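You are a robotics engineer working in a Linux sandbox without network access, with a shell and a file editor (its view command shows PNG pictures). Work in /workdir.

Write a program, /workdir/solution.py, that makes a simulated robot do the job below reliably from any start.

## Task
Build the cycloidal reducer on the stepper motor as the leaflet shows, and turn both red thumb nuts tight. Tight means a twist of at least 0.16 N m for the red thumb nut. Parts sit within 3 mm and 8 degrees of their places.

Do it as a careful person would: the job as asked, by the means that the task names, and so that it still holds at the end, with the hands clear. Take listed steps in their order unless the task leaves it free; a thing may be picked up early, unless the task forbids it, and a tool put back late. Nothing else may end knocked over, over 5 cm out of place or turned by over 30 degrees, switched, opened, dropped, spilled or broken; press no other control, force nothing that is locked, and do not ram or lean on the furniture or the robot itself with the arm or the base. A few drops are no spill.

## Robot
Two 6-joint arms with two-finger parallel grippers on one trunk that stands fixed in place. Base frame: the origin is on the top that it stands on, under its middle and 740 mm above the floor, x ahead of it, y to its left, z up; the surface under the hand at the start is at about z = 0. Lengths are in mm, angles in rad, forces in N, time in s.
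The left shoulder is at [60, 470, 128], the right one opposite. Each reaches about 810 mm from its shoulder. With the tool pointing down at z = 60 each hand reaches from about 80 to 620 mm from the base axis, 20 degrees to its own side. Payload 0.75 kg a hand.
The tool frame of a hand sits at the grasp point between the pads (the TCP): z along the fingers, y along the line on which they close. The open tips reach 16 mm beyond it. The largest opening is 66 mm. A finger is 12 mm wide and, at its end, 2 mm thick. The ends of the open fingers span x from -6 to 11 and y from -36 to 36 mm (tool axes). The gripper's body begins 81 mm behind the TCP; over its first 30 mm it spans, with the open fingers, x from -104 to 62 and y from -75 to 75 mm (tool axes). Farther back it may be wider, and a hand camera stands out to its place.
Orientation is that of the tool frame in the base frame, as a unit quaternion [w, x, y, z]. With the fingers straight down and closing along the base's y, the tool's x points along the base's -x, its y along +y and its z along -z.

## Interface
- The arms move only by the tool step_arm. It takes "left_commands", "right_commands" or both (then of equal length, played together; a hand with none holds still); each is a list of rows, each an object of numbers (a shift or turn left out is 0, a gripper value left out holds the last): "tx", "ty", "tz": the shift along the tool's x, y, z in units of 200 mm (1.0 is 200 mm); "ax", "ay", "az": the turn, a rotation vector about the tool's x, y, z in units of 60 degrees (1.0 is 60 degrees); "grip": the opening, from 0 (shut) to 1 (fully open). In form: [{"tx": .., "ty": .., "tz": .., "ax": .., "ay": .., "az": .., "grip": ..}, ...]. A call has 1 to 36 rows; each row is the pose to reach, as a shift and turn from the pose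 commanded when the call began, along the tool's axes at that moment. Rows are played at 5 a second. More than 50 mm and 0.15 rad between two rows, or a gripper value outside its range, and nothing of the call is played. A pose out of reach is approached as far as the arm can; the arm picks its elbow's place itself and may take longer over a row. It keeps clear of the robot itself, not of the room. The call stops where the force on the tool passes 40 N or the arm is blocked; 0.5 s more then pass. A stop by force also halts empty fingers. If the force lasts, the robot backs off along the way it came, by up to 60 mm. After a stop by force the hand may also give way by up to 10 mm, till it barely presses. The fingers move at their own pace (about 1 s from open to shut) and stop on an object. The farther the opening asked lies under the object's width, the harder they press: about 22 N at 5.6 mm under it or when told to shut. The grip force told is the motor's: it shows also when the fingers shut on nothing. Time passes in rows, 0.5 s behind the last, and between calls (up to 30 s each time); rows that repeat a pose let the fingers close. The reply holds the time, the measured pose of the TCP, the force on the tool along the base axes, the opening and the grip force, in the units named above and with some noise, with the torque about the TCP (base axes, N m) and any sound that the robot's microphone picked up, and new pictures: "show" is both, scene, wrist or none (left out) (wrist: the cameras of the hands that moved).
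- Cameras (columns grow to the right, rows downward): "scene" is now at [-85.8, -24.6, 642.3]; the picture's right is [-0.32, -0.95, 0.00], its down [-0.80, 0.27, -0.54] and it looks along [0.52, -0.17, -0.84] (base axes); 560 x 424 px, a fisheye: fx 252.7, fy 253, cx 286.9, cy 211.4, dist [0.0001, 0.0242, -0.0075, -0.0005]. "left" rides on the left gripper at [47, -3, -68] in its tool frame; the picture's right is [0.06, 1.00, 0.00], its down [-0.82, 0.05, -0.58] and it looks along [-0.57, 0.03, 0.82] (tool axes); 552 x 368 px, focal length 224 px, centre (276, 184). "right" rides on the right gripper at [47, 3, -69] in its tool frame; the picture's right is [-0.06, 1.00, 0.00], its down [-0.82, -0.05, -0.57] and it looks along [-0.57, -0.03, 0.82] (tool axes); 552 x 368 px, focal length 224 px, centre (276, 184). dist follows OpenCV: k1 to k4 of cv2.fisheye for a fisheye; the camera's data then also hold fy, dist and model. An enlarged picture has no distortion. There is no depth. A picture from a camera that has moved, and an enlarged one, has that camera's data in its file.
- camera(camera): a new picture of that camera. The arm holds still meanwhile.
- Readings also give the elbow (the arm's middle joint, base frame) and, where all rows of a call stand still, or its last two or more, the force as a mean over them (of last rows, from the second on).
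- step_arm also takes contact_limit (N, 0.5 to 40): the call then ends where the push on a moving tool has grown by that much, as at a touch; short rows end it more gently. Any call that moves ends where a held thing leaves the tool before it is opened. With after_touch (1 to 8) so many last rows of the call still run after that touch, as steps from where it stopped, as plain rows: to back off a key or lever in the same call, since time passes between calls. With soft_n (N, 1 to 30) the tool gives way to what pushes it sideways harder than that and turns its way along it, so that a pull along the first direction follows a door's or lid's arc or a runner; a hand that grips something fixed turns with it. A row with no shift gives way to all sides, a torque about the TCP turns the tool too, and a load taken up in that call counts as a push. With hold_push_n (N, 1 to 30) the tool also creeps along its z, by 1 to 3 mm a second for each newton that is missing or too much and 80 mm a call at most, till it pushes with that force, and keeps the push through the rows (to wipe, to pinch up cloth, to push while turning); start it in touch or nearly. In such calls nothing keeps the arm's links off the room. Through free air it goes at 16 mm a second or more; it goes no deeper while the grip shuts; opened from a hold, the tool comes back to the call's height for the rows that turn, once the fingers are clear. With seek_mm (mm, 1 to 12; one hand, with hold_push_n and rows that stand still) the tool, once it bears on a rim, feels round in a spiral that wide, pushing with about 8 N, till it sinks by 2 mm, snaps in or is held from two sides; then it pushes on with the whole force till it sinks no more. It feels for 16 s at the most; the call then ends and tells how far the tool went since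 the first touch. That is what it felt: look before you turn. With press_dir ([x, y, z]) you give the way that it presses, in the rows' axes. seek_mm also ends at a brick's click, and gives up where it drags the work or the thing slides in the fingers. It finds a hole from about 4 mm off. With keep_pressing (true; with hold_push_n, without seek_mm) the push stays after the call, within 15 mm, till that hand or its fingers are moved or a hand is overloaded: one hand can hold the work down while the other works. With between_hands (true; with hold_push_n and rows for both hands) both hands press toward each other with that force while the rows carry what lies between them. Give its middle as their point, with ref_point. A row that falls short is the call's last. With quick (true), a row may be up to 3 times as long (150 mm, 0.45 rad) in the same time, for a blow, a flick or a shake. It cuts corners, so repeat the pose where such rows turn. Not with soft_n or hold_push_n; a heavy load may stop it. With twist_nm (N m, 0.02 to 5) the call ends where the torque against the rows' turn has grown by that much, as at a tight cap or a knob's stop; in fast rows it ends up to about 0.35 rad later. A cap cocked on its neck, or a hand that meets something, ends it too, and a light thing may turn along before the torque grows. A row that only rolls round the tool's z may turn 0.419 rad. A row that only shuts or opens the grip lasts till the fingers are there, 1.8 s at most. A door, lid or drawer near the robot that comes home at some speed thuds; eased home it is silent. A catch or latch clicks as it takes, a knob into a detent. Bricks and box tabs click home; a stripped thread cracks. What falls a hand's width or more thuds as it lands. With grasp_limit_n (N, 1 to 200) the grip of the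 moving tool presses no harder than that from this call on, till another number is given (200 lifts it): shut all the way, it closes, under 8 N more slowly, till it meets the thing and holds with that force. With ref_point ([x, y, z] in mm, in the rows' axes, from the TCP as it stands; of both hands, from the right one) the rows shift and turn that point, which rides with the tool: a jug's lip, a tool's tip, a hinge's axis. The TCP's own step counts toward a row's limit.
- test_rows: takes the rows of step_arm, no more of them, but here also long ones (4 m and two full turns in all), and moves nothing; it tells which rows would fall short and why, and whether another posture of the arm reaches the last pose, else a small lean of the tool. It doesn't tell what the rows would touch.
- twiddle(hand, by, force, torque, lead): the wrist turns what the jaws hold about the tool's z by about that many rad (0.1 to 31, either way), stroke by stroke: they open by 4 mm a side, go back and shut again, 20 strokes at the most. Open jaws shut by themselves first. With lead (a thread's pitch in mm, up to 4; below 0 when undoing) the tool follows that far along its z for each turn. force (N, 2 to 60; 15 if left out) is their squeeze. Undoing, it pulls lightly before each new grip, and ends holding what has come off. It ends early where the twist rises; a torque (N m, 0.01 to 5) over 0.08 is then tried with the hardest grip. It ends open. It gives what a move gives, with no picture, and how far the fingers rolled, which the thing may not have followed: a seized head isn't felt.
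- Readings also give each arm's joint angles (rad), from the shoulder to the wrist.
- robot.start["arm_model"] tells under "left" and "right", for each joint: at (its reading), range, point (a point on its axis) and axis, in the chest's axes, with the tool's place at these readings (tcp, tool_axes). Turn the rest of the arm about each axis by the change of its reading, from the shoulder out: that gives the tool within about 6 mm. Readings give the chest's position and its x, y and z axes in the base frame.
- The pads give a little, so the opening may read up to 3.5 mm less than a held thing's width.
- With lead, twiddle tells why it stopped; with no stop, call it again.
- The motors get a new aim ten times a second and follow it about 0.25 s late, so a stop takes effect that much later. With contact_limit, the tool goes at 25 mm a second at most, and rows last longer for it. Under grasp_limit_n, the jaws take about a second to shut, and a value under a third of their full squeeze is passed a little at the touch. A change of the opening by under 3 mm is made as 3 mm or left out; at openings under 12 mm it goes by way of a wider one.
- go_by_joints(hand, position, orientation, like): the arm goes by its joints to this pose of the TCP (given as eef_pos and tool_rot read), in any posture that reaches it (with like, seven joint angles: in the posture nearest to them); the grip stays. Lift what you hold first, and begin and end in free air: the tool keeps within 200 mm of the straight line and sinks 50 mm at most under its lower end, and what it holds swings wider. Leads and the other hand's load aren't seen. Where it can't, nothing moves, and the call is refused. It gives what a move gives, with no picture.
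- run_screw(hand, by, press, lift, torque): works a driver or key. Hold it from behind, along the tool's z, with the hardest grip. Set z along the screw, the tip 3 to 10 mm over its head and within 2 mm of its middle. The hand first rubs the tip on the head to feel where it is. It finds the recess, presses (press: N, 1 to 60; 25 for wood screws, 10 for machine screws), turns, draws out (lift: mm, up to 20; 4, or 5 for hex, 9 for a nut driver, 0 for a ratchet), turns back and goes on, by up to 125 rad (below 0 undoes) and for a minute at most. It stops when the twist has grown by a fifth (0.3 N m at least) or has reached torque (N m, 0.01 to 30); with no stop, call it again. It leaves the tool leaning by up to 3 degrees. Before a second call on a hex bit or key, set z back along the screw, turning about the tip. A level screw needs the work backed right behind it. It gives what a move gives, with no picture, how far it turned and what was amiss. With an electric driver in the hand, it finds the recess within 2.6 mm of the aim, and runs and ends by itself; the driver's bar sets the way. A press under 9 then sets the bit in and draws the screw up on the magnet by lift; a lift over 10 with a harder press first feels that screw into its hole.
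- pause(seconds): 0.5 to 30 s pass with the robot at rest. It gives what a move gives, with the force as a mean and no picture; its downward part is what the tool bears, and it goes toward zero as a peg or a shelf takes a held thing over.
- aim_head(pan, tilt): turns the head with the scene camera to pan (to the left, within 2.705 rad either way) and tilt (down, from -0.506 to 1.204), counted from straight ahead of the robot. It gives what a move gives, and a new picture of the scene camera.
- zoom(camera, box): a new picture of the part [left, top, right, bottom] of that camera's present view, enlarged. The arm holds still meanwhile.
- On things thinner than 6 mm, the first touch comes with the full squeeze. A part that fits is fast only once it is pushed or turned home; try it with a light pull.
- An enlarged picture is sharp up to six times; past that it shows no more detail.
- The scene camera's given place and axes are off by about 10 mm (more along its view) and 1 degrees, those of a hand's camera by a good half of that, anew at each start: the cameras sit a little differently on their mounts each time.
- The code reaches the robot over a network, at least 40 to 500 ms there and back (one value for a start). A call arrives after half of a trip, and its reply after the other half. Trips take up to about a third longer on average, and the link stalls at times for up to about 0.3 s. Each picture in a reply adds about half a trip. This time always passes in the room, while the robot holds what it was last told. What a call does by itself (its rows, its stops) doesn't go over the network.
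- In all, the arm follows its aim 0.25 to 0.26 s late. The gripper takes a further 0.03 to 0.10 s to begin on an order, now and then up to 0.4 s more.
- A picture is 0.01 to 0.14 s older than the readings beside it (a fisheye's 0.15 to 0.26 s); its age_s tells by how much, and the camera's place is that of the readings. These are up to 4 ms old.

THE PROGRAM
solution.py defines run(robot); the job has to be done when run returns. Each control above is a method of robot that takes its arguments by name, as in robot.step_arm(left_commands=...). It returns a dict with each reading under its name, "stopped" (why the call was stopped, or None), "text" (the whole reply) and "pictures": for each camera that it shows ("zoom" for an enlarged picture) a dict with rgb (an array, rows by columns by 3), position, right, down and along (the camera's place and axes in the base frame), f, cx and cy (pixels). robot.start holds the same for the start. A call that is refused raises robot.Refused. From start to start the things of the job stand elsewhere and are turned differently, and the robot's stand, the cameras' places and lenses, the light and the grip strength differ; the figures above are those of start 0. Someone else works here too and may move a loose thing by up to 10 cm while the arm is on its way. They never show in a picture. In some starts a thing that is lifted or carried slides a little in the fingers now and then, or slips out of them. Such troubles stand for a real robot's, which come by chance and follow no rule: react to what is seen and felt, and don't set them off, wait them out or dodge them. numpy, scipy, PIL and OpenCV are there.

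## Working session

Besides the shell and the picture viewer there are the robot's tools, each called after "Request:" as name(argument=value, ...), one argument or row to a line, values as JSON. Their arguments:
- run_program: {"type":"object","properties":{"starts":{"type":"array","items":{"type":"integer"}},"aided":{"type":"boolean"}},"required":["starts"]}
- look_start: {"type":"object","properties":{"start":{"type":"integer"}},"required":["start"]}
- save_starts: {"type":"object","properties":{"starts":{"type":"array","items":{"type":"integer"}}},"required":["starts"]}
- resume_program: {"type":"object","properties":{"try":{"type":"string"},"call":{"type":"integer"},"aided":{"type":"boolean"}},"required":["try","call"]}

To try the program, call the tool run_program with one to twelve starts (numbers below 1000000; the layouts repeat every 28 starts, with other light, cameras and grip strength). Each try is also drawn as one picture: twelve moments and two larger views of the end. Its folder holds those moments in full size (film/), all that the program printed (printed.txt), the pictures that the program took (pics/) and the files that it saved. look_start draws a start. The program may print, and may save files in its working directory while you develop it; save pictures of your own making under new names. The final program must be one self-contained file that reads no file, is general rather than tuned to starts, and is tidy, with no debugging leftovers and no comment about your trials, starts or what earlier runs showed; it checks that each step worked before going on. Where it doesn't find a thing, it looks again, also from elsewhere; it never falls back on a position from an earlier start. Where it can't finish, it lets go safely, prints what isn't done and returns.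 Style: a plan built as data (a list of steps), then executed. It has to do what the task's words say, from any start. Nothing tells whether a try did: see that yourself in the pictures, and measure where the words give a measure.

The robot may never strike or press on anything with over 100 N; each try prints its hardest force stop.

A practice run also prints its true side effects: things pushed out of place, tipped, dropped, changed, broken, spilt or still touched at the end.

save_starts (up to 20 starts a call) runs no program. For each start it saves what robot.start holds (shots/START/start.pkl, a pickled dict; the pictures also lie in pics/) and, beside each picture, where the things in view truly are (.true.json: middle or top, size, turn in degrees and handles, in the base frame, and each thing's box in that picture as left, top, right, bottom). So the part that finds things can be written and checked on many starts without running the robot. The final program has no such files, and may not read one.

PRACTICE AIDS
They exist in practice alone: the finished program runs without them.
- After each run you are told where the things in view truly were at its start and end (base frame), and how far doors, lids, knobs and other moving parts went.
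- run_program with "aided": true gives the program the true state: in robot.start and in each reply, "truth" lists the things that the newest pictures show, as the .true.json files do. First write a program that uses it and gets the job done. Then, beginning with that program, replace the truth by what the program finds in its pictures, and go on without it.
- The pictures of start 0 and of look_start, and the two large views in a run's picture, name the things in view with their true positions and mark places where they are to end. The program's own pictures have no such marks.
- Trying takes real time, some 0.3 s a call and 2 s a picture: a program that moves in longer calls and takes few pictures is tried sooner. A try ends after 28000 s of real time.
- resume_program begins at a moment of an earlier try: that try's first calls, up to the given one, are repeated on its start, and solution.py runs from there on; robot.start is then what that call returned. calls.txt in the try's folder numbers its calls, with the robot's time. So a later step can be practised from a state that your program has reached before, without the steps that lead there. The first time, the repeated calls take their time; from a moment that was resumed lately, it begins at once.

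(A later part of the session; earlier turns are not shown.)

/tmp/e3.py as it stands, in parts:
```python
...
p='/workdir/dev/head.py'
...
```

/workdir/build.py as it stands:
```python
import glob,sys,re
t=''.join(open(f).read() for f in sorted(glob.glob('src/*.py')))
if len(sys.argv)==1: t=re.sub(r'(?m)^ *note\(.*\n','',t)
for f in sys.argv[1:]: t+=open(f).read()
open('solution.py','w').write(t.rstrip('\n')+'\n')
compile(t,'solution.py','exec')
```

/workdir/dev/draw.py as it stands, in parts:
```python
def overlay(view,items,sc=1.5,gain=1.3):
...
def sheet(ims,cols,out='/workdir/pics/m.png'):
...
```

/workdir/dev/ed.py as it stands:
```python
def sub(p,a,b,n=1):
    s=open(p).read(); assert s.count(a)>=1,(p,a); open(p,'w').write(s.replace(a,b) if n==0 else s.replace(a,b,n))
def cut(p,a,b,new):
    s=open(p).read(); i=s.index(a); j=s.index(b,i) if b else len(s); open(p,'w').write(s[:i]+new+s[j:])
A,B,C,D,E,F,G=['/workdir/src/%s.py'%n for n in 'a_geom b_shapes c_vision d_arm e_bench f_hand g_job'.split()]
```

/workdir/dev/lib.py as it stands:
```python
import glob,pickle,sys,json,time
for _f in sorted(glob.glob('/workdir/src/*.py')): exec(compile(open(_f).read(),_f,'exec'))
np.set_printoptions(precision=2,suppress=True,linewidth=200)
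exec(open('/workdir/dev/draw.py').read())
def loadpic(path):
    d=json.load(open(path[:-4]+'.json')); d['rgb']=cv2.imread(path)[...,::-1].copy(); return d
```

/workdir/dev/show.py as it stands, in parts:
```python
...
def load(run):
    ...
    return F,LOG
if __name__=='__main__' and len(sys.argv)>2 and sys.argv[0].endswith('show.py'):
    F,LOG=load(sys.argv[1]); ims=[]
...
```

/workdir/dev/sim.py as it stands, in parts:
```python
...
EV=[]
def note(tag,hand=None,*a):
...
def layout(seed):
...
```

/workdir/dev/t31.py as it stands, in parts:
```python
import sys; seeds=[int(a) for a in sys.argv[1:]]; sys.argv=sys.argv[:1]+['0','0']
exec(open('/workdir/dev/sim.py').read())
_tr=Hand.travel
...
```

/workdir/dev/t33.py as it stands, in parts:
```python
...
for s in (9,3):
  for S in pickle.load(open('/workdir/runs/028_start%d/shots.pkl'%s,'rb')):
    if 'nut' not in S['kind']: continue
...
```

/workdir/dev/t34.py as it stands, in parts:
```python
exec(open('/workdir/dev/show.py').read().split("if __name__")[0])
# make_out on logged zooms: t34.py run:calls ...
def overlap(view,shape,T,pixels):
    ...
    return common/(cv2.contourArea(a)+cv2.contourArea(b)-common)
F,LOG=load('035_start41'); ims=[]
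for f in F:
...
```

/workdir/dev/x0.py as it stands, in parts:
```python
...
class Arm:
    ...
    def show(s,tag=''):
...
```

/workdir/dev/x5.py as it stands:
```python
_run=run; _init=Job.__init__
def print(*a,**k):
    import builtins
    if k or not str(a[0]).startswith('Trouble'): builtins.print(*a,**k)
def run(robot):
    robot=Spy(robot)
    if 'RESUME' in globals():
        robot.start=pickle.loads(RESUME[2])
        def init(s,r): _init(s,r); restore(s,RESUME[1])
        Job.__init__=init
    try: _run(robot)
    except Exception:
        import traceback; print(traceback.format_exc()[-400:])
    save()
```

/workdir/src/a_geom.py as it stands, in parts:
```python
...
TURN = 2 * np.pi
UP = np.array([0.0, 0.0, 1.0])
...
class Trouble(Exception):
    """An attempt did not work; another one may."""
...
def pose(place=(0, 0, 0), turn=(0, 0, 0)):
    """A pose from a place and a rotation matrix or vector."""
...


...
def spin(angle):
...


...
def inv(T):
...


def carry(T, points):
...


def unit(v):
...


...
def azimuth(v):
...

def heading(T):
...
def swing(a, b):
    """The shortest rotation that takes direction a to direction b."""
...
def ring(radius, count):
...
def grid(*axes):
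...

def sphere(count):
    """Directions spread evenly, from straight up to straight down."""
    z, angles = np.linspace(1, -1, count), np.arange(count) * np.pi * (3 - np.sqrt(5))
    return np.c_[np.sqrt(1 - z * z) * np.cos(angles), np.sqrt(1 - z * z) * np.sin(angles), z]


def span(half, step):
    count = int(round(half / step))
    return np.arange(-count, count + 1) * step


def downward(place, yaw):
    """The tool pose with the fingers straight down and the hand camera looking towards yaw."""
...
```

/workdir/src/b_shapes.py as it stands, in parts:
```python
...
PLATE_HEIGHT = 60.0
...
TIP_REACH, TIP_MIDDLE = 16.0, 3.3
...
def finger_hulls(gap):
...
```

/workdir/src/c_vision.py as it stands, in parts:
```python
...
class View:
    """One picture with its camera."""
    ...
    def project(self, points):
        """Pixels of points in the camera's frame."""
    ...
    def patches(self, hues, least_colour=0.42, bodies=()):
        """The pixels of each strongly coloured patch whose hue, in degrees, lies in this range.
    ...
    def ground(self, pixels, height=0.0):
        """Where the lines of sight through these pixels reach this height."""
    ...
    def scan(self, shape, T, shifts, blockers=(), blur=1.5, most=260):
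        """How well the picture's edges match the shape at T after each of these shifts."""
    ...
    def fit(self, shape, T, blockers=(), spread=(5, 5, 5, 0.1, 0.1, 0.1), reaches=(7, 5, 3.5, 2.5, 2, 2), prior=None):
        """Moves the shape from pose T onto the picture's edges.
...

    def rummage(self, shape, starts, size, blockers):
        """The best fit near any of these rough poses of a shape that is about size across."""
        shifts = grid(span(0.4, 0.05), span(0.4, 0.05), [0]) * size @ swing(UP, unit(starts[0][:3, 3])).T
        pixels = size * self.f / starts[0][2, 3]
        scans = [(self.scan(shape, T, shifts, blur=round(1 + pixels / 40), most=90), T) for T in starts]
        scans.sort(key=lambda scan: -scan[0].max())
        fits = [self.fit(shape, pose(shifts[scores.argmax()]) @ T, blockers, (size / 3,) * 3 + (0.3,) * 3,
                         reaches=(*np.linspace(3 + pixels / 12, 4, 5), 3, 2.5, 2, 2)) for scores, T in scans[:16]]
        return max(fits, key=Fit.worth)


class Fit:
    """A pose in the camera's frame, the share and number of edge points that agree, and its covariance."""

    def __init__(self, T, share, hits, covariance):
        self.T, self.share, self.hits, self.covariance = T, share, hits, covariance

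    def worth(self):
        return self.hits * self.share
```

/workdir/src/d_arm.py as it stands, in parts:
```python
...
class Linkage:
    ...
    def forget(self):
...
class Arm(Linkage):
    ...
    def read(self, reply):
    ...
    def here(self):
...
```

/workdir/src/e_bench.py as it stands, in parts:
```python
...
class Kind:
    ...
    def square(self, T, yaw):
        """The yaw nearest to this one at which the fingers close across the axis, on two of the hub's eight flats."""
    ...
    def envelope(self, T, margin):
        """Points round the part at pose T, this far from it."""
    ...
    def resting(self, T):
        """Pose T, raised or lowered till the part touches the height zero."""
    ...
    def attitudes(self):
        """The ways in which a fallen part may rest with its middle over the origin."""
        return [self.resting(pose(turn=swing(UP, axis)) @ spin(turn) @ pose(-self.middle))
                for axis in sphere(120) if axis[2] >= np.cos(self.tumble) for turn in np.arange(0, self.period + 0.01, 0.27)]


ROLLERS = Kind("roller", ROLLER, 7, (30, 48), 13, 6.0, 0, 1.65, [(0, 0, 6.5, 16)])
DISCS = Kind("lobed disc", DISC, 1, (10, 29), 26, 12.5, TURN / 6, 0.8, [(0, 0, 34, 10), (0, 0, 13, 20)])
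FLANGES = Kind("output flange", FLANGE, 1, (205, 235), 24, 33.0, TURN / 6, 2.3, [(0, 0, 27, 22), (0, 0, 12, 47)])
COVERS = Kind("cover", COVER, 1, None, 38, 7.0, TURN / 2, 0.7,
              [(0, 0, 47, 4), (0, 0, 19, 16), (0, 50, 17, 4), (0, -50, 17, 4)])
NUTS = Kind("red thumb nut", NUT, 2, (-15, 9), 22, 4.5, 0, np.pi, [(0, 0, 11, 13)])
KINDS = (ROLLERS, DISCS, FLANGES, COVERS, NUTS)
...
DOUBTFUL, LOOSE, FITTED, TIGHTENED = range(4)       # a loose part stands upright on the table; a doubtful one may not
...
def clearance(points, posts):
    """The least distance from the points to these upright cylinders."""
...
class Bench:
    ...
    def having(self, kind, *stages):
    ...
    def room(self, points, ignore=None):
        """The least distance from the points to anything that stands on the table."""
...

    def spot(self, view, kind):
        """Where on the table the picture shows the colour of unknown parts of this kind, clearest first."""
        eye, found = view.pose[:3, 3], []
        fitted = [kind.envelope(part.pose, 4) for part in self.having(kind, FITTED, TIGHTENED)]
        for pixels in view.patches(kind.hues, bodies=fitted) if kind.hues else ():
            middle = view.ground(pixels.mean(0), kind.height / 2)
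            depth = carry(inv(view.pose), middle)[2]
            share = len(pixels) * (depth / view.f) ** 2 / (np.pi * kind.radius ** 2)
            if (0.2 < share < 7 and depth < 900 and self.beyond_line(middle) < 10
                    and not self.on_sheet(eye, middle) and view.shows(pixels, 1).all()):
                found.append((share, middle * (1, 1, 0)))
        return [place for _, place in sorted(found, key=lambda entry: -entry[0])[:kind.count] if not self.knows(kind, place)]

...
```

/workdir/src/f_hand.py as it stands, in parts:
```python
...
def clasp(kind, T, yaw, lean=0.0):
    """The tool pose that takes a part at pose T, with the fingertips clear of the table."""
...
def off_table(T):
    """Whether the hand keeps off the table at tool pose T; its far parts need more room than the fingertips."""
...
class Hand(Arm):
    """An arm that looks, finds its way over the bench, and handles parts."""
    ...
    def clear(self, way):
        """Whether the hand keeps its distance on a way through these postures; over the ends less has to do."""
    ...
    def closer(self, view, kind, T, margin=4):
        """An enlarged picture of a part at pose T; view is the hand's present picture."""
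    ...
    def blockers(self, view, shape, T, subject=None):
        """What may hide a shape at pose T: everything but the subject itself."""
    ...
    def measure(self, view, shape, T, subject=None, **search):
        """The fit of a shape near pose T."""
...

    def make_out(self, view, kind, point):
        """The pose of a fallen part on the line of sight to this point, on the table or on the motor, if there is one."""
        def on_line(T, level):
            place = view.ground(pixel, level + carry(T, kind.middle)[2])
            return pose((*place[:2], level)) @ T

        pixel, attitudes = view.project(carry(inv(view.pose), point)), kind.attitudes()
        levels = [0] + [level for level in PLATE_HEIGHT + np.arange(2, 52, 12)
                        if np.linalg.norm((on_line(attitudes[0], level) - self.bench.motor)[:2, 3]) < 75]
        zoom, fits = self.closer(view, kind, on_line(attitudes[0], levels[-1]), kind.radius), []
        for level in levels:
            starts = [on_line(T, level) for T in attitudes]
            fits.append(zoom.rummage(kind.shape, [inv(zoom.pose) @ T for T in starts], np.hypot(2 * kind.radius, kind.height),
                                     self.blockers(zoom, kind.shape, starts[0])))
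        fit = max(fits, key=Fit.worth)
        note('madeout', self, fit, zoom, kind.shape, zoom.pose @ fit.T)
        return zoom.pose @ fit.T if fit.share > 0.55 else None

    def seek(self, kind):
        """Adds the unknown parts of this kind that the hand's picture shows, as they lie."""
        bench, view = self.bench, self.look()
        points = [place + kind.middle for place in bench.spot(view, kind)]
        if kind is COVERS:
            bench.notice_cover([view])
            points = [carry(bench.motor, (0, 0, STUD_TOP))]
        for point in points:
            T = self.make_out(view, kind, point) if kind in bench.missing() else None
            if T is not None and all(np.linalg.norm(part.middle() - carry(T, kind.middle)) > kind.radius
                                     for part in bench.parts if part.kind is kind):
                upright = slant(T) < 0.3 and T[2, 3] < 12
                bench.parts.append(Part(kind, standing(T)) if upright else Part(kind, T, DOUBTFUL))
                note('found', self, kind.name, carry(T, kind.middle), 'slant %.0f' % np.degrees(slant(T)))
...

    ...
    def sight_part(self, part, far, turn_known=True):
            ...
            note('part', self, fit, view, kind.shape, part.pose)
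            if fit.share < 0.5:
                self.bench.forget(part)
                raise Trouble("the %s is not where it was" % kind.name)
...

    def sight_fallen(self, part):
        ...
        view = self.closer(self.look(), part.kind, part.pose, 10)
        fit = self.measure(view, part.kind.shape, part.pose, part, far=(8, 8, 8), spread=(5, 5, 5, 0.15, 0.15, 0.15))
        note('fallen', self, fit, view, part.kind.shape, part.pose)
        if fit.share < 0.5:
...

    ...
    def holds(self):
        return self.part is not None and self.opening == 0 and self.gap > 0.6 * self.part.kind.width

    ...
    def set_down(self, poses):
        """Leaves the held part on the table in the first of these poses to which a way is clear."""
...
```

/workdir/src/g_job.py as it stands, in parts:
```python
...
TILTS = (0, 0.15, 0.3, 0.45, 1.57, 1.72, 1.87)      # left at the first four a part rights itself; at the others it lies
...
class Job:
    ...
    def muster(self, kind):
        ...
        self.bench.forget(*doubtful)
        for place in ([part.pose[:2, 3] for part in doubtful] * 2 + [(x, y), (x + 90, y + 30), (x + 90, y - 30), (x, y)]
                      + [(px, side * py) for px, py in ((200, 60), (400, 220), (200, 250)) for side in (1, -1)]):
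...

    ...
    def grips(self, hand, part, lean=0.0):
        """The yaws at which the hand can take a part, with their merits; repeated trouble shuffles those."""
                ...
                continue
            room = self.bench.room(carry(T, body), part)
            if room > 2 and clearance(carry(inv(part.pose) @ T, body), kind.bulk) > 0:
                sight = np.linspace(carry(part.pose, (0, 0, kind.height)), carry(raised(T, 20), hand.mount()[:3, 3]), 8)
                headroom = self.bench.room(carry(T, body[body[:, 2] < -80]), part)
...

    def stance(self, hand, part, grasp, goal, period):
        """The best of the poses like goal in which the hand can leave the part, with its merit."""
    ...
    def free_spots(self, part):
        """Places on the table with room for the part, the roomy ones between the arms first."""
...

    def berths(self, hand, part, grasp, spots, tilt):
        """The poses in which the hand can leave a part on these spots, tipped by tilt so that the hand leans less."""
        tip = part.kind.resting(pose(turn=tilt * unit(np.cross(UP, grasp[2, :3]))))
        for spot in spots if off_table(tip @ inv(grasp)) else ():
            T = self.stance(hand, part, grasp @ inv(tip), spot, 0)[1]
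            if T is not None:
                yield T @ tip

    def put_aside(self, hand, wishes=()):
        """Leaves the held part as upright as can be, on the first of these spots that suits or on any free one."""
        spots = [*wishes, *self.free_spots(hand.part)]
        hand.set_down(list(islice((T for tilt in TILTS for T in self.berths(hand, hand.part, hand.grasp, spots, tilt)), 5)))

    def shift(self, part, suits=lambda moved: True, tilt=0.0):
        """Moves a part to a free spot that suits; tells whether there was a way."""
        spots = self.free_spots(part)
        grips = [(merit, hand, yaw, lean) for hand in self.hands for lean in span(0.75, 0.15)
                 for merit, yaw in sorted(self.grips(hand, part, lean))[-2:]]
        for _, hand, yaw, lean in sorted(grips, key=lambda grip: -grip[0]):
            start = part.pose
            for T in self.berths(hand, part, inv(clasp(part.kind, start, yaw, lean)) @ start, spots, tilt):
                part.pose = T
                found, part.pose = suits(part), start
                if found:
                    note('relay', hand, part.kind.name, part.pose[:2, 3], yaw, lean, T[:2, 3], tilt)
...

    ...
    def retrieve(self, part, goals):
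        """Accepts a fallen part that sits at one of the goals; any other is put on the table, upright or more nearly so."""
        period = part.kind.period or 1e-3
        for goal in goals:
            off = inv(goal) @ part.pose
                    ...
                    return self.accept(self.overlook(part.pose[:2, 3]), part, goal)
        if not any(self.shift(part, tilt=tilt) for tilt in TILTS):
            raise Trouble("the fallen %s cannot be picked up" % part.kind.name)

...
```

View /workdir/pics/m.png

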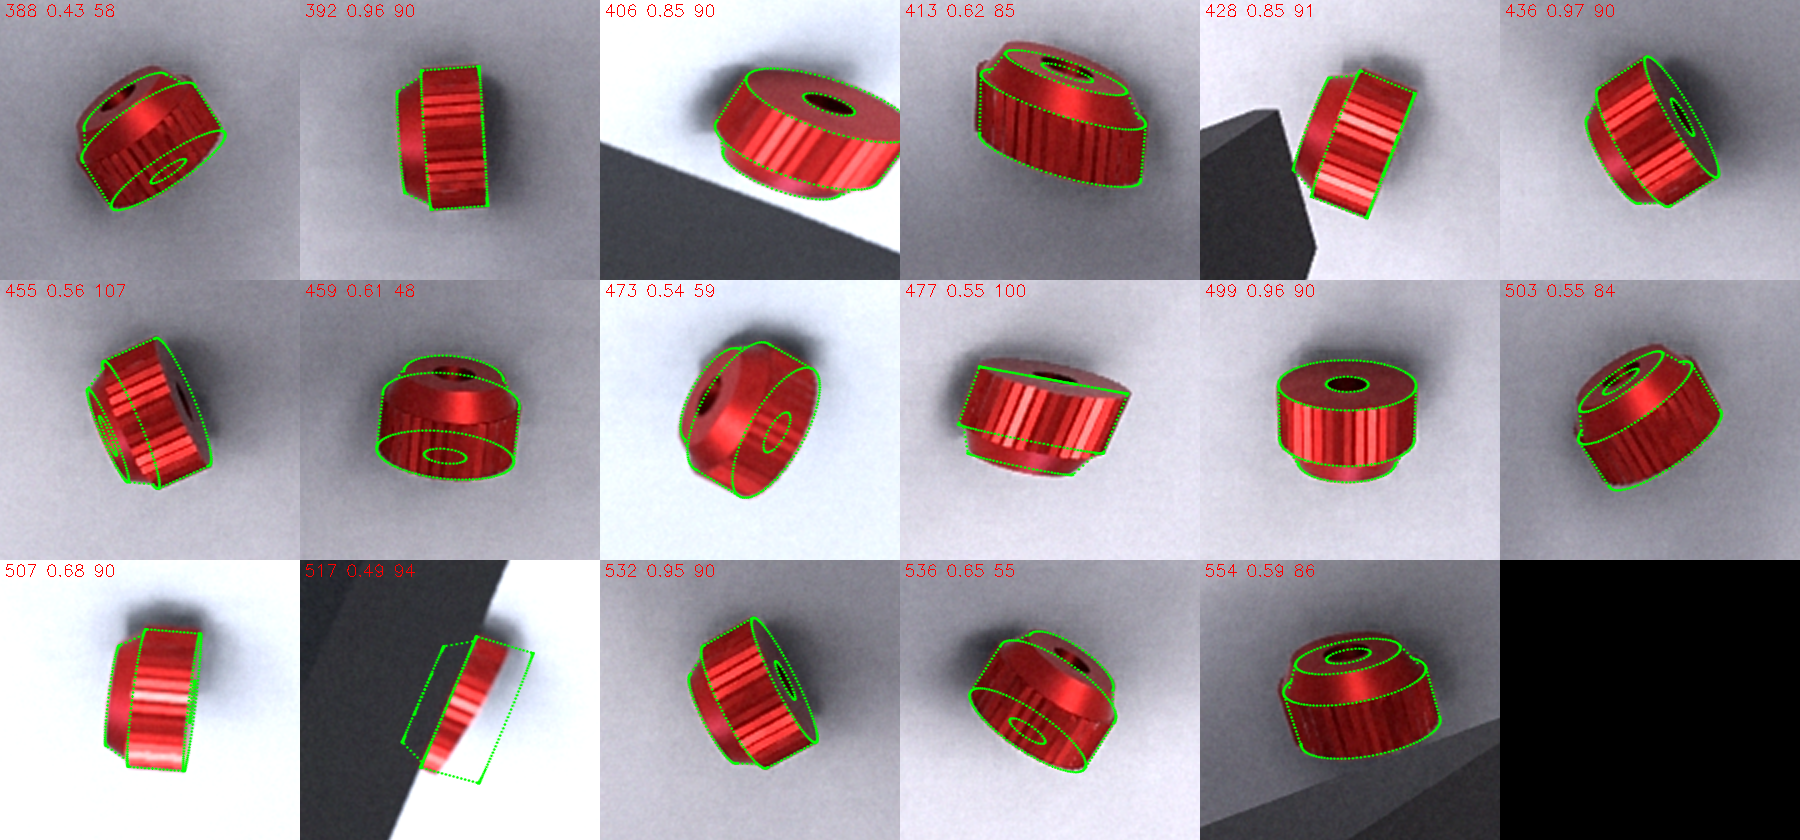

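```bash
cd /workdir; cat > dev/t35.py <<'EOF'
exec(open('/workdir/dev/show.py').read().split("if __name__")[0])
def attitudes(self):
    return [self.resting(pose(turn=(*axis, 0)) @ spin(turn) @ pose(-self.middle))
            for slant in np.arange(0, self.tumble + 0.01, TURN / 24) for axis in ring(slant, 1 + int(N * np.sin(slant)))
            for turn in np.arange(0, self.period + 0.01, 0.27)]
N=int(sys.argv[1]); ims=[]; cases=[]
for run in ('035_start41','035_start40'):
    F,LOG=load(run)
    for f in F:
        if f['tag']=='madeout' and f['shape'] in('NUT','ROLLER','FLANGE') and (f['pose']@f['T'])[2,3]<45:
            kind=[k for k in KINDS if k.shape is f['S']][0]; v=f['view']
            cases.append((str(f['n']),kind,v,f['tool'],f['gap'],carry(f['pose']@f['T'],kind.middle),None))
for s in (9,3):
  for S in pickle.load(open('/workdir/runs/028_start%d/shots.pkl'%s,'rb')):
    kind=[k for k in KINDS if k.name==S['kind']][0]; t=S['truth']
    if kind in (DISCS,COVERS) or not t['tilt']: continue
    v=View(S['zpic']); v.pose=S['zpose']; cases.append(('s',kind,v,S['tool'],S['gap'],np.array(t['centre'],float),t['tilt']))
out=[]
for name,kind,v,tool,gap,c,tilt in cases:
    P=v.patches(kind.hues); t0=time.time(); cam=inv(v.pose)
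    if not P: continue
    px=min(P,key=lambda p:np.linalg.norm(v.ground(p.mean(0),kind.height/2)-c)-np.sqrt(len(p))/10).mean(0)
    starts=[cam@pose((*v.ground(px,carry(T,kind.middle)[2])[:2],0))@T for T in attitudes(kind)]
    bl=[(h,cam@tool,1.) for h in finger_hulls(gap)]
    g=v.rummage(kind.shape,starts,np.hypot(2*kind.radius,kind.height),bl)
    out.append('%s%s:%.2f/%d/%d%s(%.0fs)'%(name,kind.name[:2],g.share,g.hits,np.degrees(slant(v.pose@g.T)),'' if tilt is None else '=%d'%tilt,time.time()-t0))
    ims.append(cv2.resize(overlay(v,[(kind.shape,g.T,bl)],1.0)[34:334,126:426],None,fx=.66,fy=.66,interpolation=cv2.INTER_AREA))
print(' '.join(out)); sheet(ims,9)
EOF
python3 dev/t35.py 47
```

```text
67ro:0.90/205/0(1s) 305ou:0.87/396/0(4s) 388re:0.50/163/155(1s) 392re:0.57/150/52(1s) 406re:0.61/91/34(1s) 413re:0.52/117/39(1s) 428re:0.62/122/31(1s) 436re:0.58/134/17(1s) 455re:0.51/159/155(1s) 459re:0.63/132/24(1s) 473re:0.55/117/53(1s) 477re:0.61/141/17(1s) 499re:0.66/145/24(1s) 503re:0.57/123/23(1s) 507re:0.48/158/90(1s) 517re:0.49/21/118(1s) 532re:0.58/126/22(1s) 536re:0.51/167/132(1s) 554re:0.61/107/36(1s) 56ro:0.88/203/89(1s) 86ro:0.82/189/92(1s) 112ro:0.77/177/89(1s) 136ro:0.77/177/93(1s) 159ro:0.81/186/90(1s) 183ro:0.96/219/0(1s) 379ro:0.82/187/1(1s) sro:0.81/185/88=90(1s) sro:0.79/179/90=90(1s) sro:0.70/159/89=90(1s) sro:0.68/155/92=90(1s) sro:0.68/155/88=90(1s) sro:0.78/179/91=90(1s) sre:0.68/208/178=180(1s) sre:0.71/220/179=180(1s) sre:0.70/218/179=180(1s) sre:0.79/245/179=180(1s) sro:0.66/151/70=90(1s) sro:0.79/180/90=90(1s) sou:0.72/440/120=120(4s) sou:0.72/402/120=120(4s)
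```

```bash
cd /workdir; python3 - <<'EOF'
s=open('dev/t35.py').read()
s=s.replace("N=int(sys.argv[1]);","""def overlap(view,shape,T,b):
    a=cv2.convexHull(view.project(carry(T,shape.corners)).astype(np.float32))
    common=cv2.intersectConvexConvex(a,b)[0]
    return common/(cv2.contourArea(a)+cv2.contourArea(b)-common)
def centroid(h):
    m=cv2.moments(h); return np.array([m['m10'],m['m01']])/m['m00']
def rummage(v,shape,starts,size,blockers,patch):
    b=cv2.convexHull(patch.astype(np.float32)); S=[]
    for T in starts:
        a=cv2.convexHull(v.project(carry(T,shape.corners)).astype(np.float32))
        S.append(pose((*(centroid(b)-centroid(a))*T[2,3]/v.f,0))@T)
    S.sort(key=lambda T:-overlap(v,shape,T,b)); pixels=size*v.f/S[0][2,3]
    fits=[v.fit(shape,T,blockers,(size/3,)*3+(.3,)*3,reaches=(*np.linspace(3+pixels/R,4,4),3,2.5,2,2)) for T in S[:K]]
    g=max(fits,key=Fit.worth); g.rank=fits.index(g); return g
R=float(sys.argv[2]); K=int(sys.argv[3])
N=int(sys.argv[1]);""")
s=s.replace("px=min(P,key=lambda p:np.linalg.norm(v.ground(p.mean(0),kind.height/2)-c)-np.sqrt(len(p))/10).mean(0)","pa=min(P,key=lambda p:np.linalg.norm(v.ground(p.mean(0),kind.height/2)-c)-np.sqrt(len(p))/10); px=pa.mean(0)")
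s=s.replace("g=v.rummage(kind.shape,starts,np.hypot(2*kind.radius,kind.height),bl)","g=rummage(v,kind.shape,starts,np.hypot(2*kind.radius,kind.height),bl,pa)")
s=s.replace("(%.0fs)'%","(#%d)'%").replace(",time.time()-t0))",",g.rank))")
open('dev/t36.py','w').write(s)
EOF
python3 dev/t36.py 47 40 24
```

```text
67ro:0.89/203/0(#0) 305ou:0.89/402/0(#0) 388re:0.93/270/90(#3) 392re:0.97/279/89(#7) 406re:0.84/166/90(#11) 413re:0.87/253/89(#0) 428re:0.87/219/91(#2) 436re:0.97/277/90(#10) 455re:0.94/269/90(#3) 459re:0.93/271/89(#3) 473re:0.81/239/88(#23) 477re:0.62/177/93(#2) 499re:0.96/274/90(#1) 503re:0.91/266/89(#0) 507re:0.71/205/93(#2) 517re:0.70/26/124(#23) 532re:0.95/273/90(#5) 536re:0.88/255/89(#5) 554re:0.79/203/88(#9) 56ro:0.80/184/88(#2) 86ro:0.81/186/87(#0) 112ro:0.71/161/90(#5) 136ro:0.75/171/89(#8) 159ro:0.77/177/89(#1) 183ro:0.96/219/0(#0) 379ro:0.59/136/44(#0) sro:0.83/189/88=90(#0) sro:0.80/183/89=90(#1) sro:0.82/188/90=90(#7) sro:0.68/156/86=90(#11) sro:0.69/159/88=90(#3) sro:0.69/158/89=90(#3) sre:0.70/215/179=180(#0) sre:0.70/215/179=180(#0) sre:0.60/187/179=180(#0) sre:0.77/240/179=180(#0) sro:0.63/145/91=90(#1) sro:0.54/122/79=90(#1) sou:0.33/201/106=120(#23) sou:0.21/122/118=120(#19)
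```

```bash
cd /workdir; cat dev/sim.py; grep -h " load .*in-hand" runs/03[345]_*/log.txt | wc -l; python3 - <<'EOF'
import glob,re
G={}
for f in glob.glob('/workdir/runs/03[345]_*/log.txt'):
    kind=None
    for l in open(f):
        w=l.split()
        if len(w)>3 and w[2] in('choice','relay'): kind=w[3]
        if len(w)>3 and w[2] in('grasp','seat','gate','stroke') : G.setdefault((kind,w[2]),[]).append(float(w[-1]))
for k,v in sorted(G.items()): print(k,len(v),sorted(v)[:4],sorted(v)[-3:])
EOF
```

```text
# kinematic dry run of the planner on random layouts:  sim.py first count
exec(open('/workdir/dev/lib.py').read())
import traceback
START=pickle.load(open(glob.glob('/workdir/runs/016_*/log.pkl')[0],'rb'))[1][0][2]
EV=[]
def note(tag,hand=None,*a):
    if tag=='relay': EV.append('~%s%s(%d,%d)l%.2f>(%d,%d)'%(hand.side[0],a[0][:3],*a[1],a[3],*a[4]))
class R: start=START; Refused=KeyError
def follow(self,corners,pace=0,learn=0): self.q=np.array(corners[-1]); self.gap=self.opening if self.opening else self.gap
Arm.follow=follow; Arm.regain_step=lambda s:None
def grip(self,o): self.opening=o; self.gap=o or 20
Arm.grip=grip
Hand.look=lambda s:None; Hand.sight_part=lambda *a,**k:None; Hand.sight_load=lambda *a:None
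Hand.sight_motor=lambda s,*a:s.bench.motor; Hand.feel=lambda s,place,sink,f:(s.steer(s.grasp[:3,3],[place],[s.q[5]],3),True)[1]
Hand.run_down=lambda *a:0.3; Hand.stroke=lambda *a:0; Hand.closer=lambda s,*a:type('V',(),dict(pose=np.eye(4)))
Hand.measure=lambda s,v,sh,T,*a,**k:Fit(T,1,100,np.eye(6))
def layout(seed):
    r=np.random.default_rng(seed); job=Job(R); b=job.bench
    mx,my=r.choice([280,330]),r.choice([-80,-30,20]); b.motor=pose((mx,my,60)); b.border=np.array([0,my+320.+r.uniform(0,10)])
    b.sheet=pose((mx+r.uniform(170,220),r.uniform(-60,60),0),(0,0,r.uniform(-.09,.09)))@pose(turn=(0,SHEET_LEAN,0))
    for kind in KINDS[::-1]:
        for _ in range(kind.count):
            while 1:
                T=pose((r.uniform(60,480),r.uniform(-360,325),0),(0,0,r.uniform(0,7) if kind.period else 0)); p=T[:3,3]; pts=carry(T,kind.points)
                d=min(np.hypot(p[0]-60,p[1]-s*470) for s in(1,-1))
                if 172<d<600 and np.hypot(*p[:2])>130 and b.room(pts)>18 and b.beyond_line(pts).max()<-15 and carry(inv(b.sheet),pts)[:,0].max()<-25: break
            b.parts.append(Part(kind,T))
    for h in job.hands: h.q=h.posture(h.rest)[0]; h.gap=66
    return job
if __name__=='__main__':
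  for seed in range(int(sys.argv[1]),int(sys.argv[1])+int(sys.argv[2])):
    job=layout(seed); EV.clear(); t=time.time(); res='ok'
    try:
        for step in PLAN[2:]:
            for _ in range(30):
                if not job.vacant(step): break
                try: step.action(job,step); job.troubles=0
                except Trouble as e:
                    job.troubles+=1; EV.append('!'+str(e)); res='ok!'
                    if job.troubles==5: raise
                    job.let_go()
            else: raise Trouble('loop')
        job.take_turn(None)
    except Trouble as e: res='FAIL %s %s @%s'%(e,[p.pose[:2,3].round().tolist() for p in job.bench.having(step.kind,0,1)],[f.name for f in traceback.extract_tb(e.__traceback__)][1:])
    if res!='ok' or time.time()-t>40 or len(sys.argv)>3: print(seed,job.bench.motor[:2,3],res,'%.0fs'%(time.time()-t),' '.join(EV),flush=True)
    else: print(seed,'ok%d'%len(EV),end='; ',flush=True)
828
('cover', 'gate') 47 [34.2, 34.2, 34.2, 34.2] [34.6, 34.6, 34.6]
('cover', 'grasp') 20 [34.2, 34.2, 34.2, 34.2] [34.6, 34.6, 34.6]
('cover', 'seat') 15 [34.2, 34.2, 34.3, 34.3] [34.6, 34.6, 34.6]
('lobed', 'gate') 50 [23.0, 23.0, 23.0, 23.0] [23.4, 23.4, 23.4]
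('lobed', 'grasp') 34 [23.0, 23.0, 23.0, 23.0] [24.7, 24.8, 24.8]
('lobed', 'seat') 16 [23.0, 23.0, 23.1, 23.1] [23.3, 23.4, 23.6]
('output', 'gate') 30 [21.3, 21.3, 21.5, 21.5] [21.8, 21.8, 21.8]
('output', 'grasp') 40 [21.3, 21.5, 21.6, 21.6] [23.2, 23.2, 23.2]
('output', 'seat') 15 [21.3, 21.5, 21.6, 21.6] [21.8, 21.8, 21.8]
('red', 'gate') 30 [19.1, 19.7, 19.7, 19.8] [21.2, 21.3, 21.3]
('red', 'grasp') 44 [12.7, 12.9, 19.7, 19.7] [21.3, 21.4, 21.5]
('red', 'seat') 29 [19.1, 19.1, 19.7, 19.7] [21.2, 21.2, 21.3]
('red', 'stroke') 174 [19.1, 19.1, 19.1, 19.1] [21.3, 21.3, 21.3]
('roller', 'gate') 105 [11.0, 11.0, 11.0, 11.0] [12.2, 12.2, 12.2]
('roller', 'grasp') 127 [11.0, 11.0, 11.0, 11.1] [12.2, 12.2, 12.2]
('roller', 'seat') 105 [11.0, 11.0, 11.0, 11.0] [12.2, 12.2, 12.2]
('turn', 'stroke') 1569 [19.6, 19.6, 19.6, 19.6] [21.5, 21.5, 21.5]
```

```bash
cd /workdir; cat > /tmp/e.py <<'EOF'
exec(open('/workdir/dev/ed.py').read())
cut(C,'    def rummage(self','class Fit:','''    def overlap(self, shape, T, patch):
        """Shifts the shape from pose T onto a patch of pixels; returns how well it covers that (0 to 1), and its pose."""
        pixels = self.project(carry(T, shape.corners))
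        shift = (patch.min(0) + patch.max(0) - pixels.min(0) - pixels.max(0)) / 2
        hulls = [cv2.convexHull(points.astype(np.float32)) for points in (pixels + shift, patch)]
        common = cv2.intersectConvexConvex(*hulls)[0]
        return common / (sum(map(cv2.contourArea, hulls)) - common), pose((*shift * T[2, 3] / self.f, 0)) @ T

    def rummage(self, shape, starts, blockers, patch):
        """The best fit from those of the rough poses that match best the picture's edges or the shape's patch of colour."""
        def by_edges(T):
            scores = self.scan(shape, T, shifts, blur=round(1 + pixels / 40), most=90)
            return scores.max(), pose(shifts[scores.argmax()]) @ T

        size = np.linalg.norm(np.ptp(shape.corners, axis=0)[1:])
        shifts = grid(span(0.4, 0.05), span(0.4, 0.05), [0]) * size @ swing(UP, unit(starts[0][:3, 3])).T
        pixels = size * self.f / starts[0][2, 3]
        matches = [map(by_edges, starts), [self.overlap(shape, T, patch) for T in starts if patch is not None]]
        fits = [self.fit(shape, T, blockers, (size / 3,) * 3 + (0.3,) * 3,
                         reaches=(*np.linspace(3 + pixels / coarseness, 4, 5), 3, 2.5, 2, 2))
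                for found, coarseness in zip(matches, (12, 40)) for _, T in sorted(found, key=lambda match: -match[0])[:16]]
        return max(fits, key=Fit.worth)


''')
cut(A,'def sphere(count)','def span(','')
cut(E,'        return [self.resting(pose(turn=swing(UP, axis))','\n\nROLLERS = ','''        return [self.resting(pose(turn=(*axis, 0)) @ spin(turn) @ pose(-self.middle))
                for tilt in np.arange(0, self.tumble + 0.01, TURN / 24) for axis in ring(tilt, 1 + int(47 * np.sin(tilt)))
                for turn in np.arange(0, self.period + 0.01, 0.27)]
''')
cut(E,'    def spot(self','            middle = view.ground(pixels.mean(0)','''    def patches(self, view, kind):
        """The patches of this kind's colour in the picture, but for those of fitted parts."""
        fitted = [kind.envelope(part.pose, 4) for part in self.having(kind, FITTED, TIGHTENED)]
        return view.patches(kind.hues, bodies=fitted) if kind.hues else []

    def spot(self, view, kind):
        """Where on the table the picture shows the colour of unknown parts of this kind, clearest first."""
        eye, found = view.pose[:3, 3], []
        for pixels in self.patches(view, kind):
''')
cut(F,'    def make_out(self','    def seek(','''    def rummage(self, view, kind, starts, subject=None):
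        """The best fit of a part from any of these rough poses."""
        seen = [inv(view.pose) @ T for T in starts]
        middle = view.project(carry(seen[0], kind.middle))
        patch = max(self.bench.patches(view, kind), default=None,
                    key=lambda pixels: (1 / (10 + np.square(pixels - middle).sum(1))).sum())
        return view.rummage(kind.shape, seen, self.blockers(view, kind.shape, starts[0], subject), patch)

    def make_out(self, view, kind, point):
        """The pose of a fallen part on the line of sight to this point, on the table or on the motor, if there is one."""
        def on_line(T, level):
            place = view.ground(pixel, level + carry(T, kind.middle)[2])
            return pose((*place[:2], level)) @ T

        pixel, attitudes = view.project(carry(inv(view.pose), point)), kind.attitudes()
        levels = [0] + [level for level in PLATE_HEIGHT + np.arange(2, 52, 12)
                        if np.linalg.norm((on_line(attitudes[0], level) - self.bench.motor)[:2, 3]) < 75]
        zoom = self.closer(view, kind, on_line(attitudes[0], levels[-1]), kind.radius)
        fit = max((self.rummage(zoom, kind, [on_line(T, level) for T in attitudes]) for level in levels), key=Fit.worth)
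        note('madeout', self, fit, zoom, kind.shape, zoom.pose @ fit.T)
        return zoom.pose @ fit.T if fit.share > 0.65 and fit.hits > 100 else None

''')
sub(F,"        fit = self.measure(view, part.kind.shape, part.pose, part, far=(8, 8, 8), spread=(5, 5, 5, 0.15, 0.15, 0.15))\n",
"""        turns = [pose(part.middle(), turn) @ pose(-part.middle()) for turn in np.vstack([0 * UP, np.eye(3), -np.eye(3)]) * 0.1]
        fit = self.rummage(view, part.kind, [turn @ part.pose for turn in turns], part)
""")
sub(F,"        if fit.share < 0.5:\n            raise Trouble(\"the %s does not lie","        if fit.share < 0.6:\n            raise Trouble(\"the %s does not lie")
sub(F,"self.gap > 0.6 * self.part.kind.width","self.gap > 0.75 * self.part.kind.width")
cut(G,'    def berths(self','    def shift(','''    def berths(self, hand, part, grasp, spots, tilt):
        """The poses in which the hand can leave a part on these spots, tipped by tilt so that the hand leans less.

        A part that lies is laid across the table, where a leaning hand has most room to take it again.
        """
        tip = part.kind.resting(pose(turn=tilt * unit(np.cross(UP, grasp[2, :3]))))
        tip = spin(TURN / 4 - azimuth(tip[:, 2])) @ tip
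        for spot in spots if off_table(tip @ inv(grasp)) else ():
            T = self.stance(hand, part, grasp @ inv(tip), spot, np.pi * (tilt > 1))[1]
            if T is not None:
                yield T @ tip

    def put_aside(self, hand, wishes=()):
        """Leaves the held part as upright as can be, on the first of these spots that suits or on any free one.

        If it sits too awkwardly for that, it is left as it hangs, with the fingertips just off the table.
        """
        part, spots = hand.part, [*wishes, *self.free_spots(hand.part)]
        poses = list(islice((T for tilt in TILTS for T in self.berths(hand, part, hand.grasp, spots, tilt)), 5))
        hanging = downward((TIP_REACH + 4) * UP, heading(hand.here()) + np.pi) @ hand.grasp
        hanging = max(hanging, part.kind.resting(hanging), key=lambda T: T[2, 3])
        hand.set_down(poses + [spot @ hanging for spot in spots[:60:6] if hand.reaches(spot @ hanging @ inv(hand.grasp))])

''')
sub(G,"[part.pose[:2, 3] for part in doubtful] * 2","[part.pose[:2, 3] for part in doubtful] * 3")
EOF
python3 /tmp/e.py; grep -n "sphere" src/*.py dev/t3[2-6].py | head; cat > dev/sim2.py <<'EOF'
# righting in the kinematic sim: sim2.py first count
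exec(open('/workdir/dev/sim.py').read().split("if __name__")[0])
Hand.sight_fallen=lambda *a:None
_rel=Hand.release
def release(s,*a): s.part.real=s.here()@s.grasp; _rel(s,*a)
Hand.release=release
for seed in range(int(sys.argv[1]),int(sys.argv[1])+int(sys.argv[2])):
    job=layout(seed); b=job.bench; r=np.random.default_rng(seed); EV.clear(); t=time.time()
    kind,tilt=[(ROLLERS,1.57),(NUTS,1.57),(NUTS,3.14),(FLANGES,2.09),(ROLLERS,1.57)][seed%5]
    for p in list(b.parts):
        if KINDS.index(p.kind)<KINDS.index(kind) or (p.kind is kind is ROLLERS and r.random()<.5 and len(b.having(kind,1))>1): b.forget(p)
    part=b.having(kind,1)[0]; a=r.uniform(0,7); part.pose=pose(part.pose[:3,3])@kind.resting(pose(turn=(tilt*np.cos(a),tilt*np.sin(a),0))@pose(-kind.middle)); part.stage=DOUBTFUL
    res='LOOP'; path=[]
    try:
        for k in range(6):
            job.retrieve(part,[]); path.append(round(float(slant(part.real)),2))
            if slant(part.real)<.5: res='ok'; break
            part.pose=part.real; part.stage=DOUBTFUL
    except Trouble as e: res='FAIL %s'%e
    print(seed,kind.name[:3],tilt,res,path,'%.0fs'%(time.time()-t),' '.join(EV) if res!='ok' else '',part.pose[:2,3] if res!='ok' else '',flush=True)
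EOF
(timeout 550 python3 dev/sim2.py 0 20 > /tmp/s1.txt &  timeout 550 python3 dev/sim2.py 20 20 > /tmp/s2.txt; wait); cat /tmp/s1.txt /tmp/s2.txt | cut -c1-220
```

```text
dev/t32.py:13:    for d in sphere(120)[:{ROLLERS:62,DISCS:20,COVERS:20}.get(kind,120)]:
0 rol 1.57 ok [0.45] 1s  
1 red 1.57 ok [0.45] 1s  
2 red 3.14 FAIL the fallen red thumb nut cannot be picked up [] 2s  [ 365.99 -231.29]
3 out 2.09 ok [0.15] 1s  
4 rol 1.57 ok [0.45] 1s  
5 rol 1.57 ok [0.15] 1s  
6 red 1.57 ok [0.3] 0s  
7 red 3.14 FAIL the fallen red thumb nut cannot be picked up [] 2s  [ 426.9 -356.4]
8 out 2.09 ok [1.57, 0.0] 1s  
9 rol 1.57 ok [1.57, 0.45] 3s  
10 rol 1.57 ok [0.15] 1s  
11 red 1.57 ok [0.3] 1s  
12 red 3.14 FAIL the fallen red thumb nut cannot be picked up [] 2s  [156.82  99.25]
13 out 2.09 ok [0.15] 1s  
14 rol 1.57 ok [0.15] 1s  
15 rol 1.57 ok [0.15] 1s  
16 red 1.57 ok [1.57, 0.15] 1s  
17 red 3.14 FAIL the fallen red thumb nut cannot be picked up [] 2s  [222.05 -66.7 ]
18 out 2.09 ok [0.15] 1s  
19 rol 1.57 ok [0.45] 1s  
20 rol 1.57 ok [0.15] 1s  
21 red 1.57 ok [0.15] 1s  
22 red 3.14 FAIL the fallen red thumb nut cannot be picked up [] 2s  [ 411.52 -324.77]
23 out 2.09 ok [0.15] 1s  
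24 rol 1.57 ok [0.15] 1s  
25 rol 1.57 ok [0.15] 1s  
26 red 1.57 ok [0.15] 0s  
27 red 3.14 FAIL the fallen red thumb nut cannot be picked up [] 2s  [ 391.67 -353.14]
28 out 2.09 ok [0.15] 1s  
29 rol 1.57 ok [0.15] 1s  
30 rol 1.57 ok [1.57, 0.15] 2s  
31 red 1.57 ok [0.15] 0s  
32 red 3.14 FAIL the fallen red thumb nut cannot be picked up [] 2s  [341.94 208.62]
33 out 2.09 ok [0.45] 1s  
34 rol 1.57 ok [0.15] 1s  
35 rol 1.57 ok [1.57, 0.3] 2s  
36 red 1.57 ok [0.45] 1s  
37 red 3.14 FAIL the fallen red thumb nut cannot be picked up [] 1s  [249.05 311.72]
38 out 2.09 ok [0.15] 1s  
39 rol 1.57 ok [0.15] 1s  
```

```bash
cd /workdir; cat > /tmp/e.py <<'EOF'
exec(open('/workdir/dev/ed.py').read())
sub(G,"""            room = self.bench.room(carry(T, body), part)
            if room > 2 and clearance(carry(inv(part.pose) @ T, body), kind.bulk) > 0:
""","""            room, beside = self.bench.room(carry(T, body), part), carry(inv(part.pose) @ T, body)
            if room > 2 and clearance(beside[beside[:, 2] > 0], kind.bulk) > 0:
""")
EOF
python3 /tmp/e.py; (timeout 550 python3 dev/sim2.py 0 100 > /tmp/s1.txt &  timeout 550 python3 dev/sim2.py 100 100 > /tmp/s2.txt; wait); cat /tmp/s1.txt /tmp/s2.txt | grep -v " ok " | cut -c1-250; cat /tmp/s1.txt /tmp/s2.txt | grep "3.14 ok" | head -12;  cat /tmp/s1.txt /tmp/s2.txt | wc -l
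```

```text
43 out 2.09 FAIL the right hand finds no clear way [] 2s ~rout(81,-151)l-0.75>(192,24) [  81.9  -151.36]
62 red 3.14 LOOP [1.72, 1.57, 1.57, 1.57, 1.57, 1.57] 5s ~lred(427,206)l-0.60>(180,60) ~rred(179,60)l0.00>(180,60) ~rred(179,59)l0.00>(180,60) ~rred(179,59)l0.00>(180,60) ~rred(179,59)l0.00>(180,60) ~rred(179,59)l0.00>(180,60) [180.  60.]
83 out 2.09 FAIL the fallen output flange cannot be picked up [] 1s  [ 269.33 -208.36]
123 out 2.09 FAIL the fallen output flange cannot be picked up [] 1s  [ 301.72 -309.73]
131 red 1.57 LOOP [1.57, 1.57, 1.57, 1.57, 1.57, 1.57] 3s ~lred(308,73)l-0.60>(180,60) ~rred(179,60)l0.00>(180,60) ~rred(179,59)l0.00>(180,60) ~rred(179,59)l0.00>(180,60) ~rred(179,59)l0.00>(180,60) ~rred(179,59)l0.00>(180,60) [180.  60.]
148 out 2.09 FAIL the fallen output flange cannot be picked up [] 1s  [265.31 223.41]
163 out 2.09 FAIL the fallen output flange cannot be picked up [] 1s  [108.08 132.99]
186 red 1.57 LOOP [1.57, 1.57, 1.57, 1.57, 1.57, 1.57] 4s ~lred(433,229)l0.00>(180,60) ~rred(179,60)l0.00>(180,60) ~rred(179,59)l0.00>(180,60) ~rred(179,59)l0.00>(180,60) ~rred(179,59)l0.00>(180,60) ~rred(179,59)l0.00>(180,60) [180.  60.]
2 red 3.14 ok [1.72, 0.3] 2s  
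7 red 3.14 ok [1.72, 0.3] 3s  
12 red 3.14 ok [1.72, 0.3] 3s  
17 red 3.14 ok [1.72, 0.3] 3s  
22 red 3.14 ok [1.72, 0.3] 2s  
27 red 3.14 ok [1.72, 1.57, 0.45] 3s  
32 red 3.14 ok [1.72, 0.3] 2s  
37 red 3.14 ok [1.72, 0.3] 2s  
42 red 3.14 ok [1.72, 1.57, 0.45] 3s  
47 red 3.14 ok [1.72, 1.57, 0.45] 3s  
52 red 3.14 ok [1.72, 0.3] 2s  
57 red 3.14 ok [1.72, 1.57, 0.45] 3s  
200
```

```bash
cd /workdir; cat > /tmp/e.py <<'EOF'
exec(open('/workdir/dev/ed.py').read())
sub(G,"def shift(self, part, suits=lambda moved: True, tilt=0.0):","def shift(self, part, suits, tilt=0.0):")
sub(G,"""        period = part.kind.period or 1e-3
""","""        def can_rise(moved):
            return slant(moved.pose) < 1 or any(clasp(moved.kind, moved.pose, yaw, lean)[:, 2] @ moved.pose[:, 2] < 0
                                                for hand in self.hands for lean in (-0.6, 0.6)
                                                for _, yaw in self.grips(hand, moved, lean))

        period = part.kind.period or 1e-3
""")
sub(G,"self.shift(part, tilt=tilt) for tilt in TILTS","self.shift(part, can_rise, tilt) for tilt in TILTS")
EOF
python3 /tmp/e.py; (timeout 550 python3 dev/sim2.py 0 100 > /tmp/s1.txt &  timeout 550 python3 dev/sim2.py 100 100 > /tmp/s2.txt; wait); cat /tmp/s1.txt /tmp/s2.txt | grep -v " ok " | cut -c1-250; cat /tmp/s1.txt /tmp/s2.txt | grep -E "\[.*,.*,.*\]|[0-9][0-9]s" | head -12;  cat /tmp/s1.txt /tmp/s2.txt | wc -l; sed -n '/^\[317\] l relay/,/^\[340\]/p' runs/035_start38/log.txt | sed 's/sd \[[^]]*\]//' | cut -c1-200; python3 dev/show.py 035_start38 323 330 331 332
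```

```text
43 out 2.09 FAIL the right hand finds no clear way [] 2s ~rout(81,-151)l-0.75>(192,24) [  81.9  -151.36]
83 out 2.09 FAIL the fallen output flange cannot be picked up [] 1s  [ 269.33 -208.36]
123 out 2.09 FAIL the fallen output flange cannot be picked up [] 1s  [ 301.72 -309.73]
148 out 2.09 FAIL the fallen output flange cannot be picked up [] 1s  [265.31 223.41]
163 out 2.09 FAIL the fallen output flange cannot be picked up [] 1s  [108.08 132.99]
43 out 2.09 FAIL the right hand finds no clear way [] 2s ~rout(81,-151)l-0.75>(192,24) [  81.9  -151.36]
200
[317] l relay lobed disc [266.71  27.46] -1.1842 0.0 [144. 120.] 0 F [-8.7 13.7 -4.8] gap 65.9
[320] l fallen 0.85 369 f442 d [ 0.27 -0.14 -0.33] [ 0.79  0.31 -0.15]  T:l119/2
[323] l fallen 0.86 340 f379 d [-1.01  0.02  0.91] [-0.09 -0.01 -0.27]  T:l119/2
[328] l grasp [ 0.6   0.21 27.34] F [ 0.9 -0.2  5.2] gap 23.0
[331] l load 0.32 94 f415 d [-0.36 -3.1  -1.19] [ 0.26 -0.04 -0.26]  in-hand [-2.55  0.27 28.46] axis [ 1.03 -0.94] T:l135/1
[332] l load 0.25 72 f451 d [-0.12 -0.11  1.33] [ 0.95  0.91 -0.15]  in-hand [-6.89  0.36 30.64] axis [ 7.38 -0.15] T:l135/1
[332] TROUBLE the lobed disc cannot be made out in the left hand
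[337] l load 0.30 90 f415 d [-0.47 -3.07 -1.59] [0.59 0.11 0.38]  in-hand [-2.54  0.16 28.86] axis [ 0.72 -0.75] T:l1/1
[338] l load 0.23 68 f454 d [-0.67  0.42 -0.04] [ 1.39  1.22 -0.02]  in-hand [-6.73 -0.23 32.38] axis [6.03 0.64] T:l1/1
[340] l down [0.4  0.77 1.27] 0.0 F [-1.7  0.3 10.3] gap 23.0
```

```bash
cd /workdir; python3 dev/sim.py 400 4; sed -i 's/^PROB=.*/PROB=(0.2,0.4,0.5,0.5,0.7)/' dev/x9.py; python3 build.py dev/head.py dev/x5.py dev/x9.py
```

```text
400 ok7; 401 ok3; 402 ok7; 403 ok6; 
```

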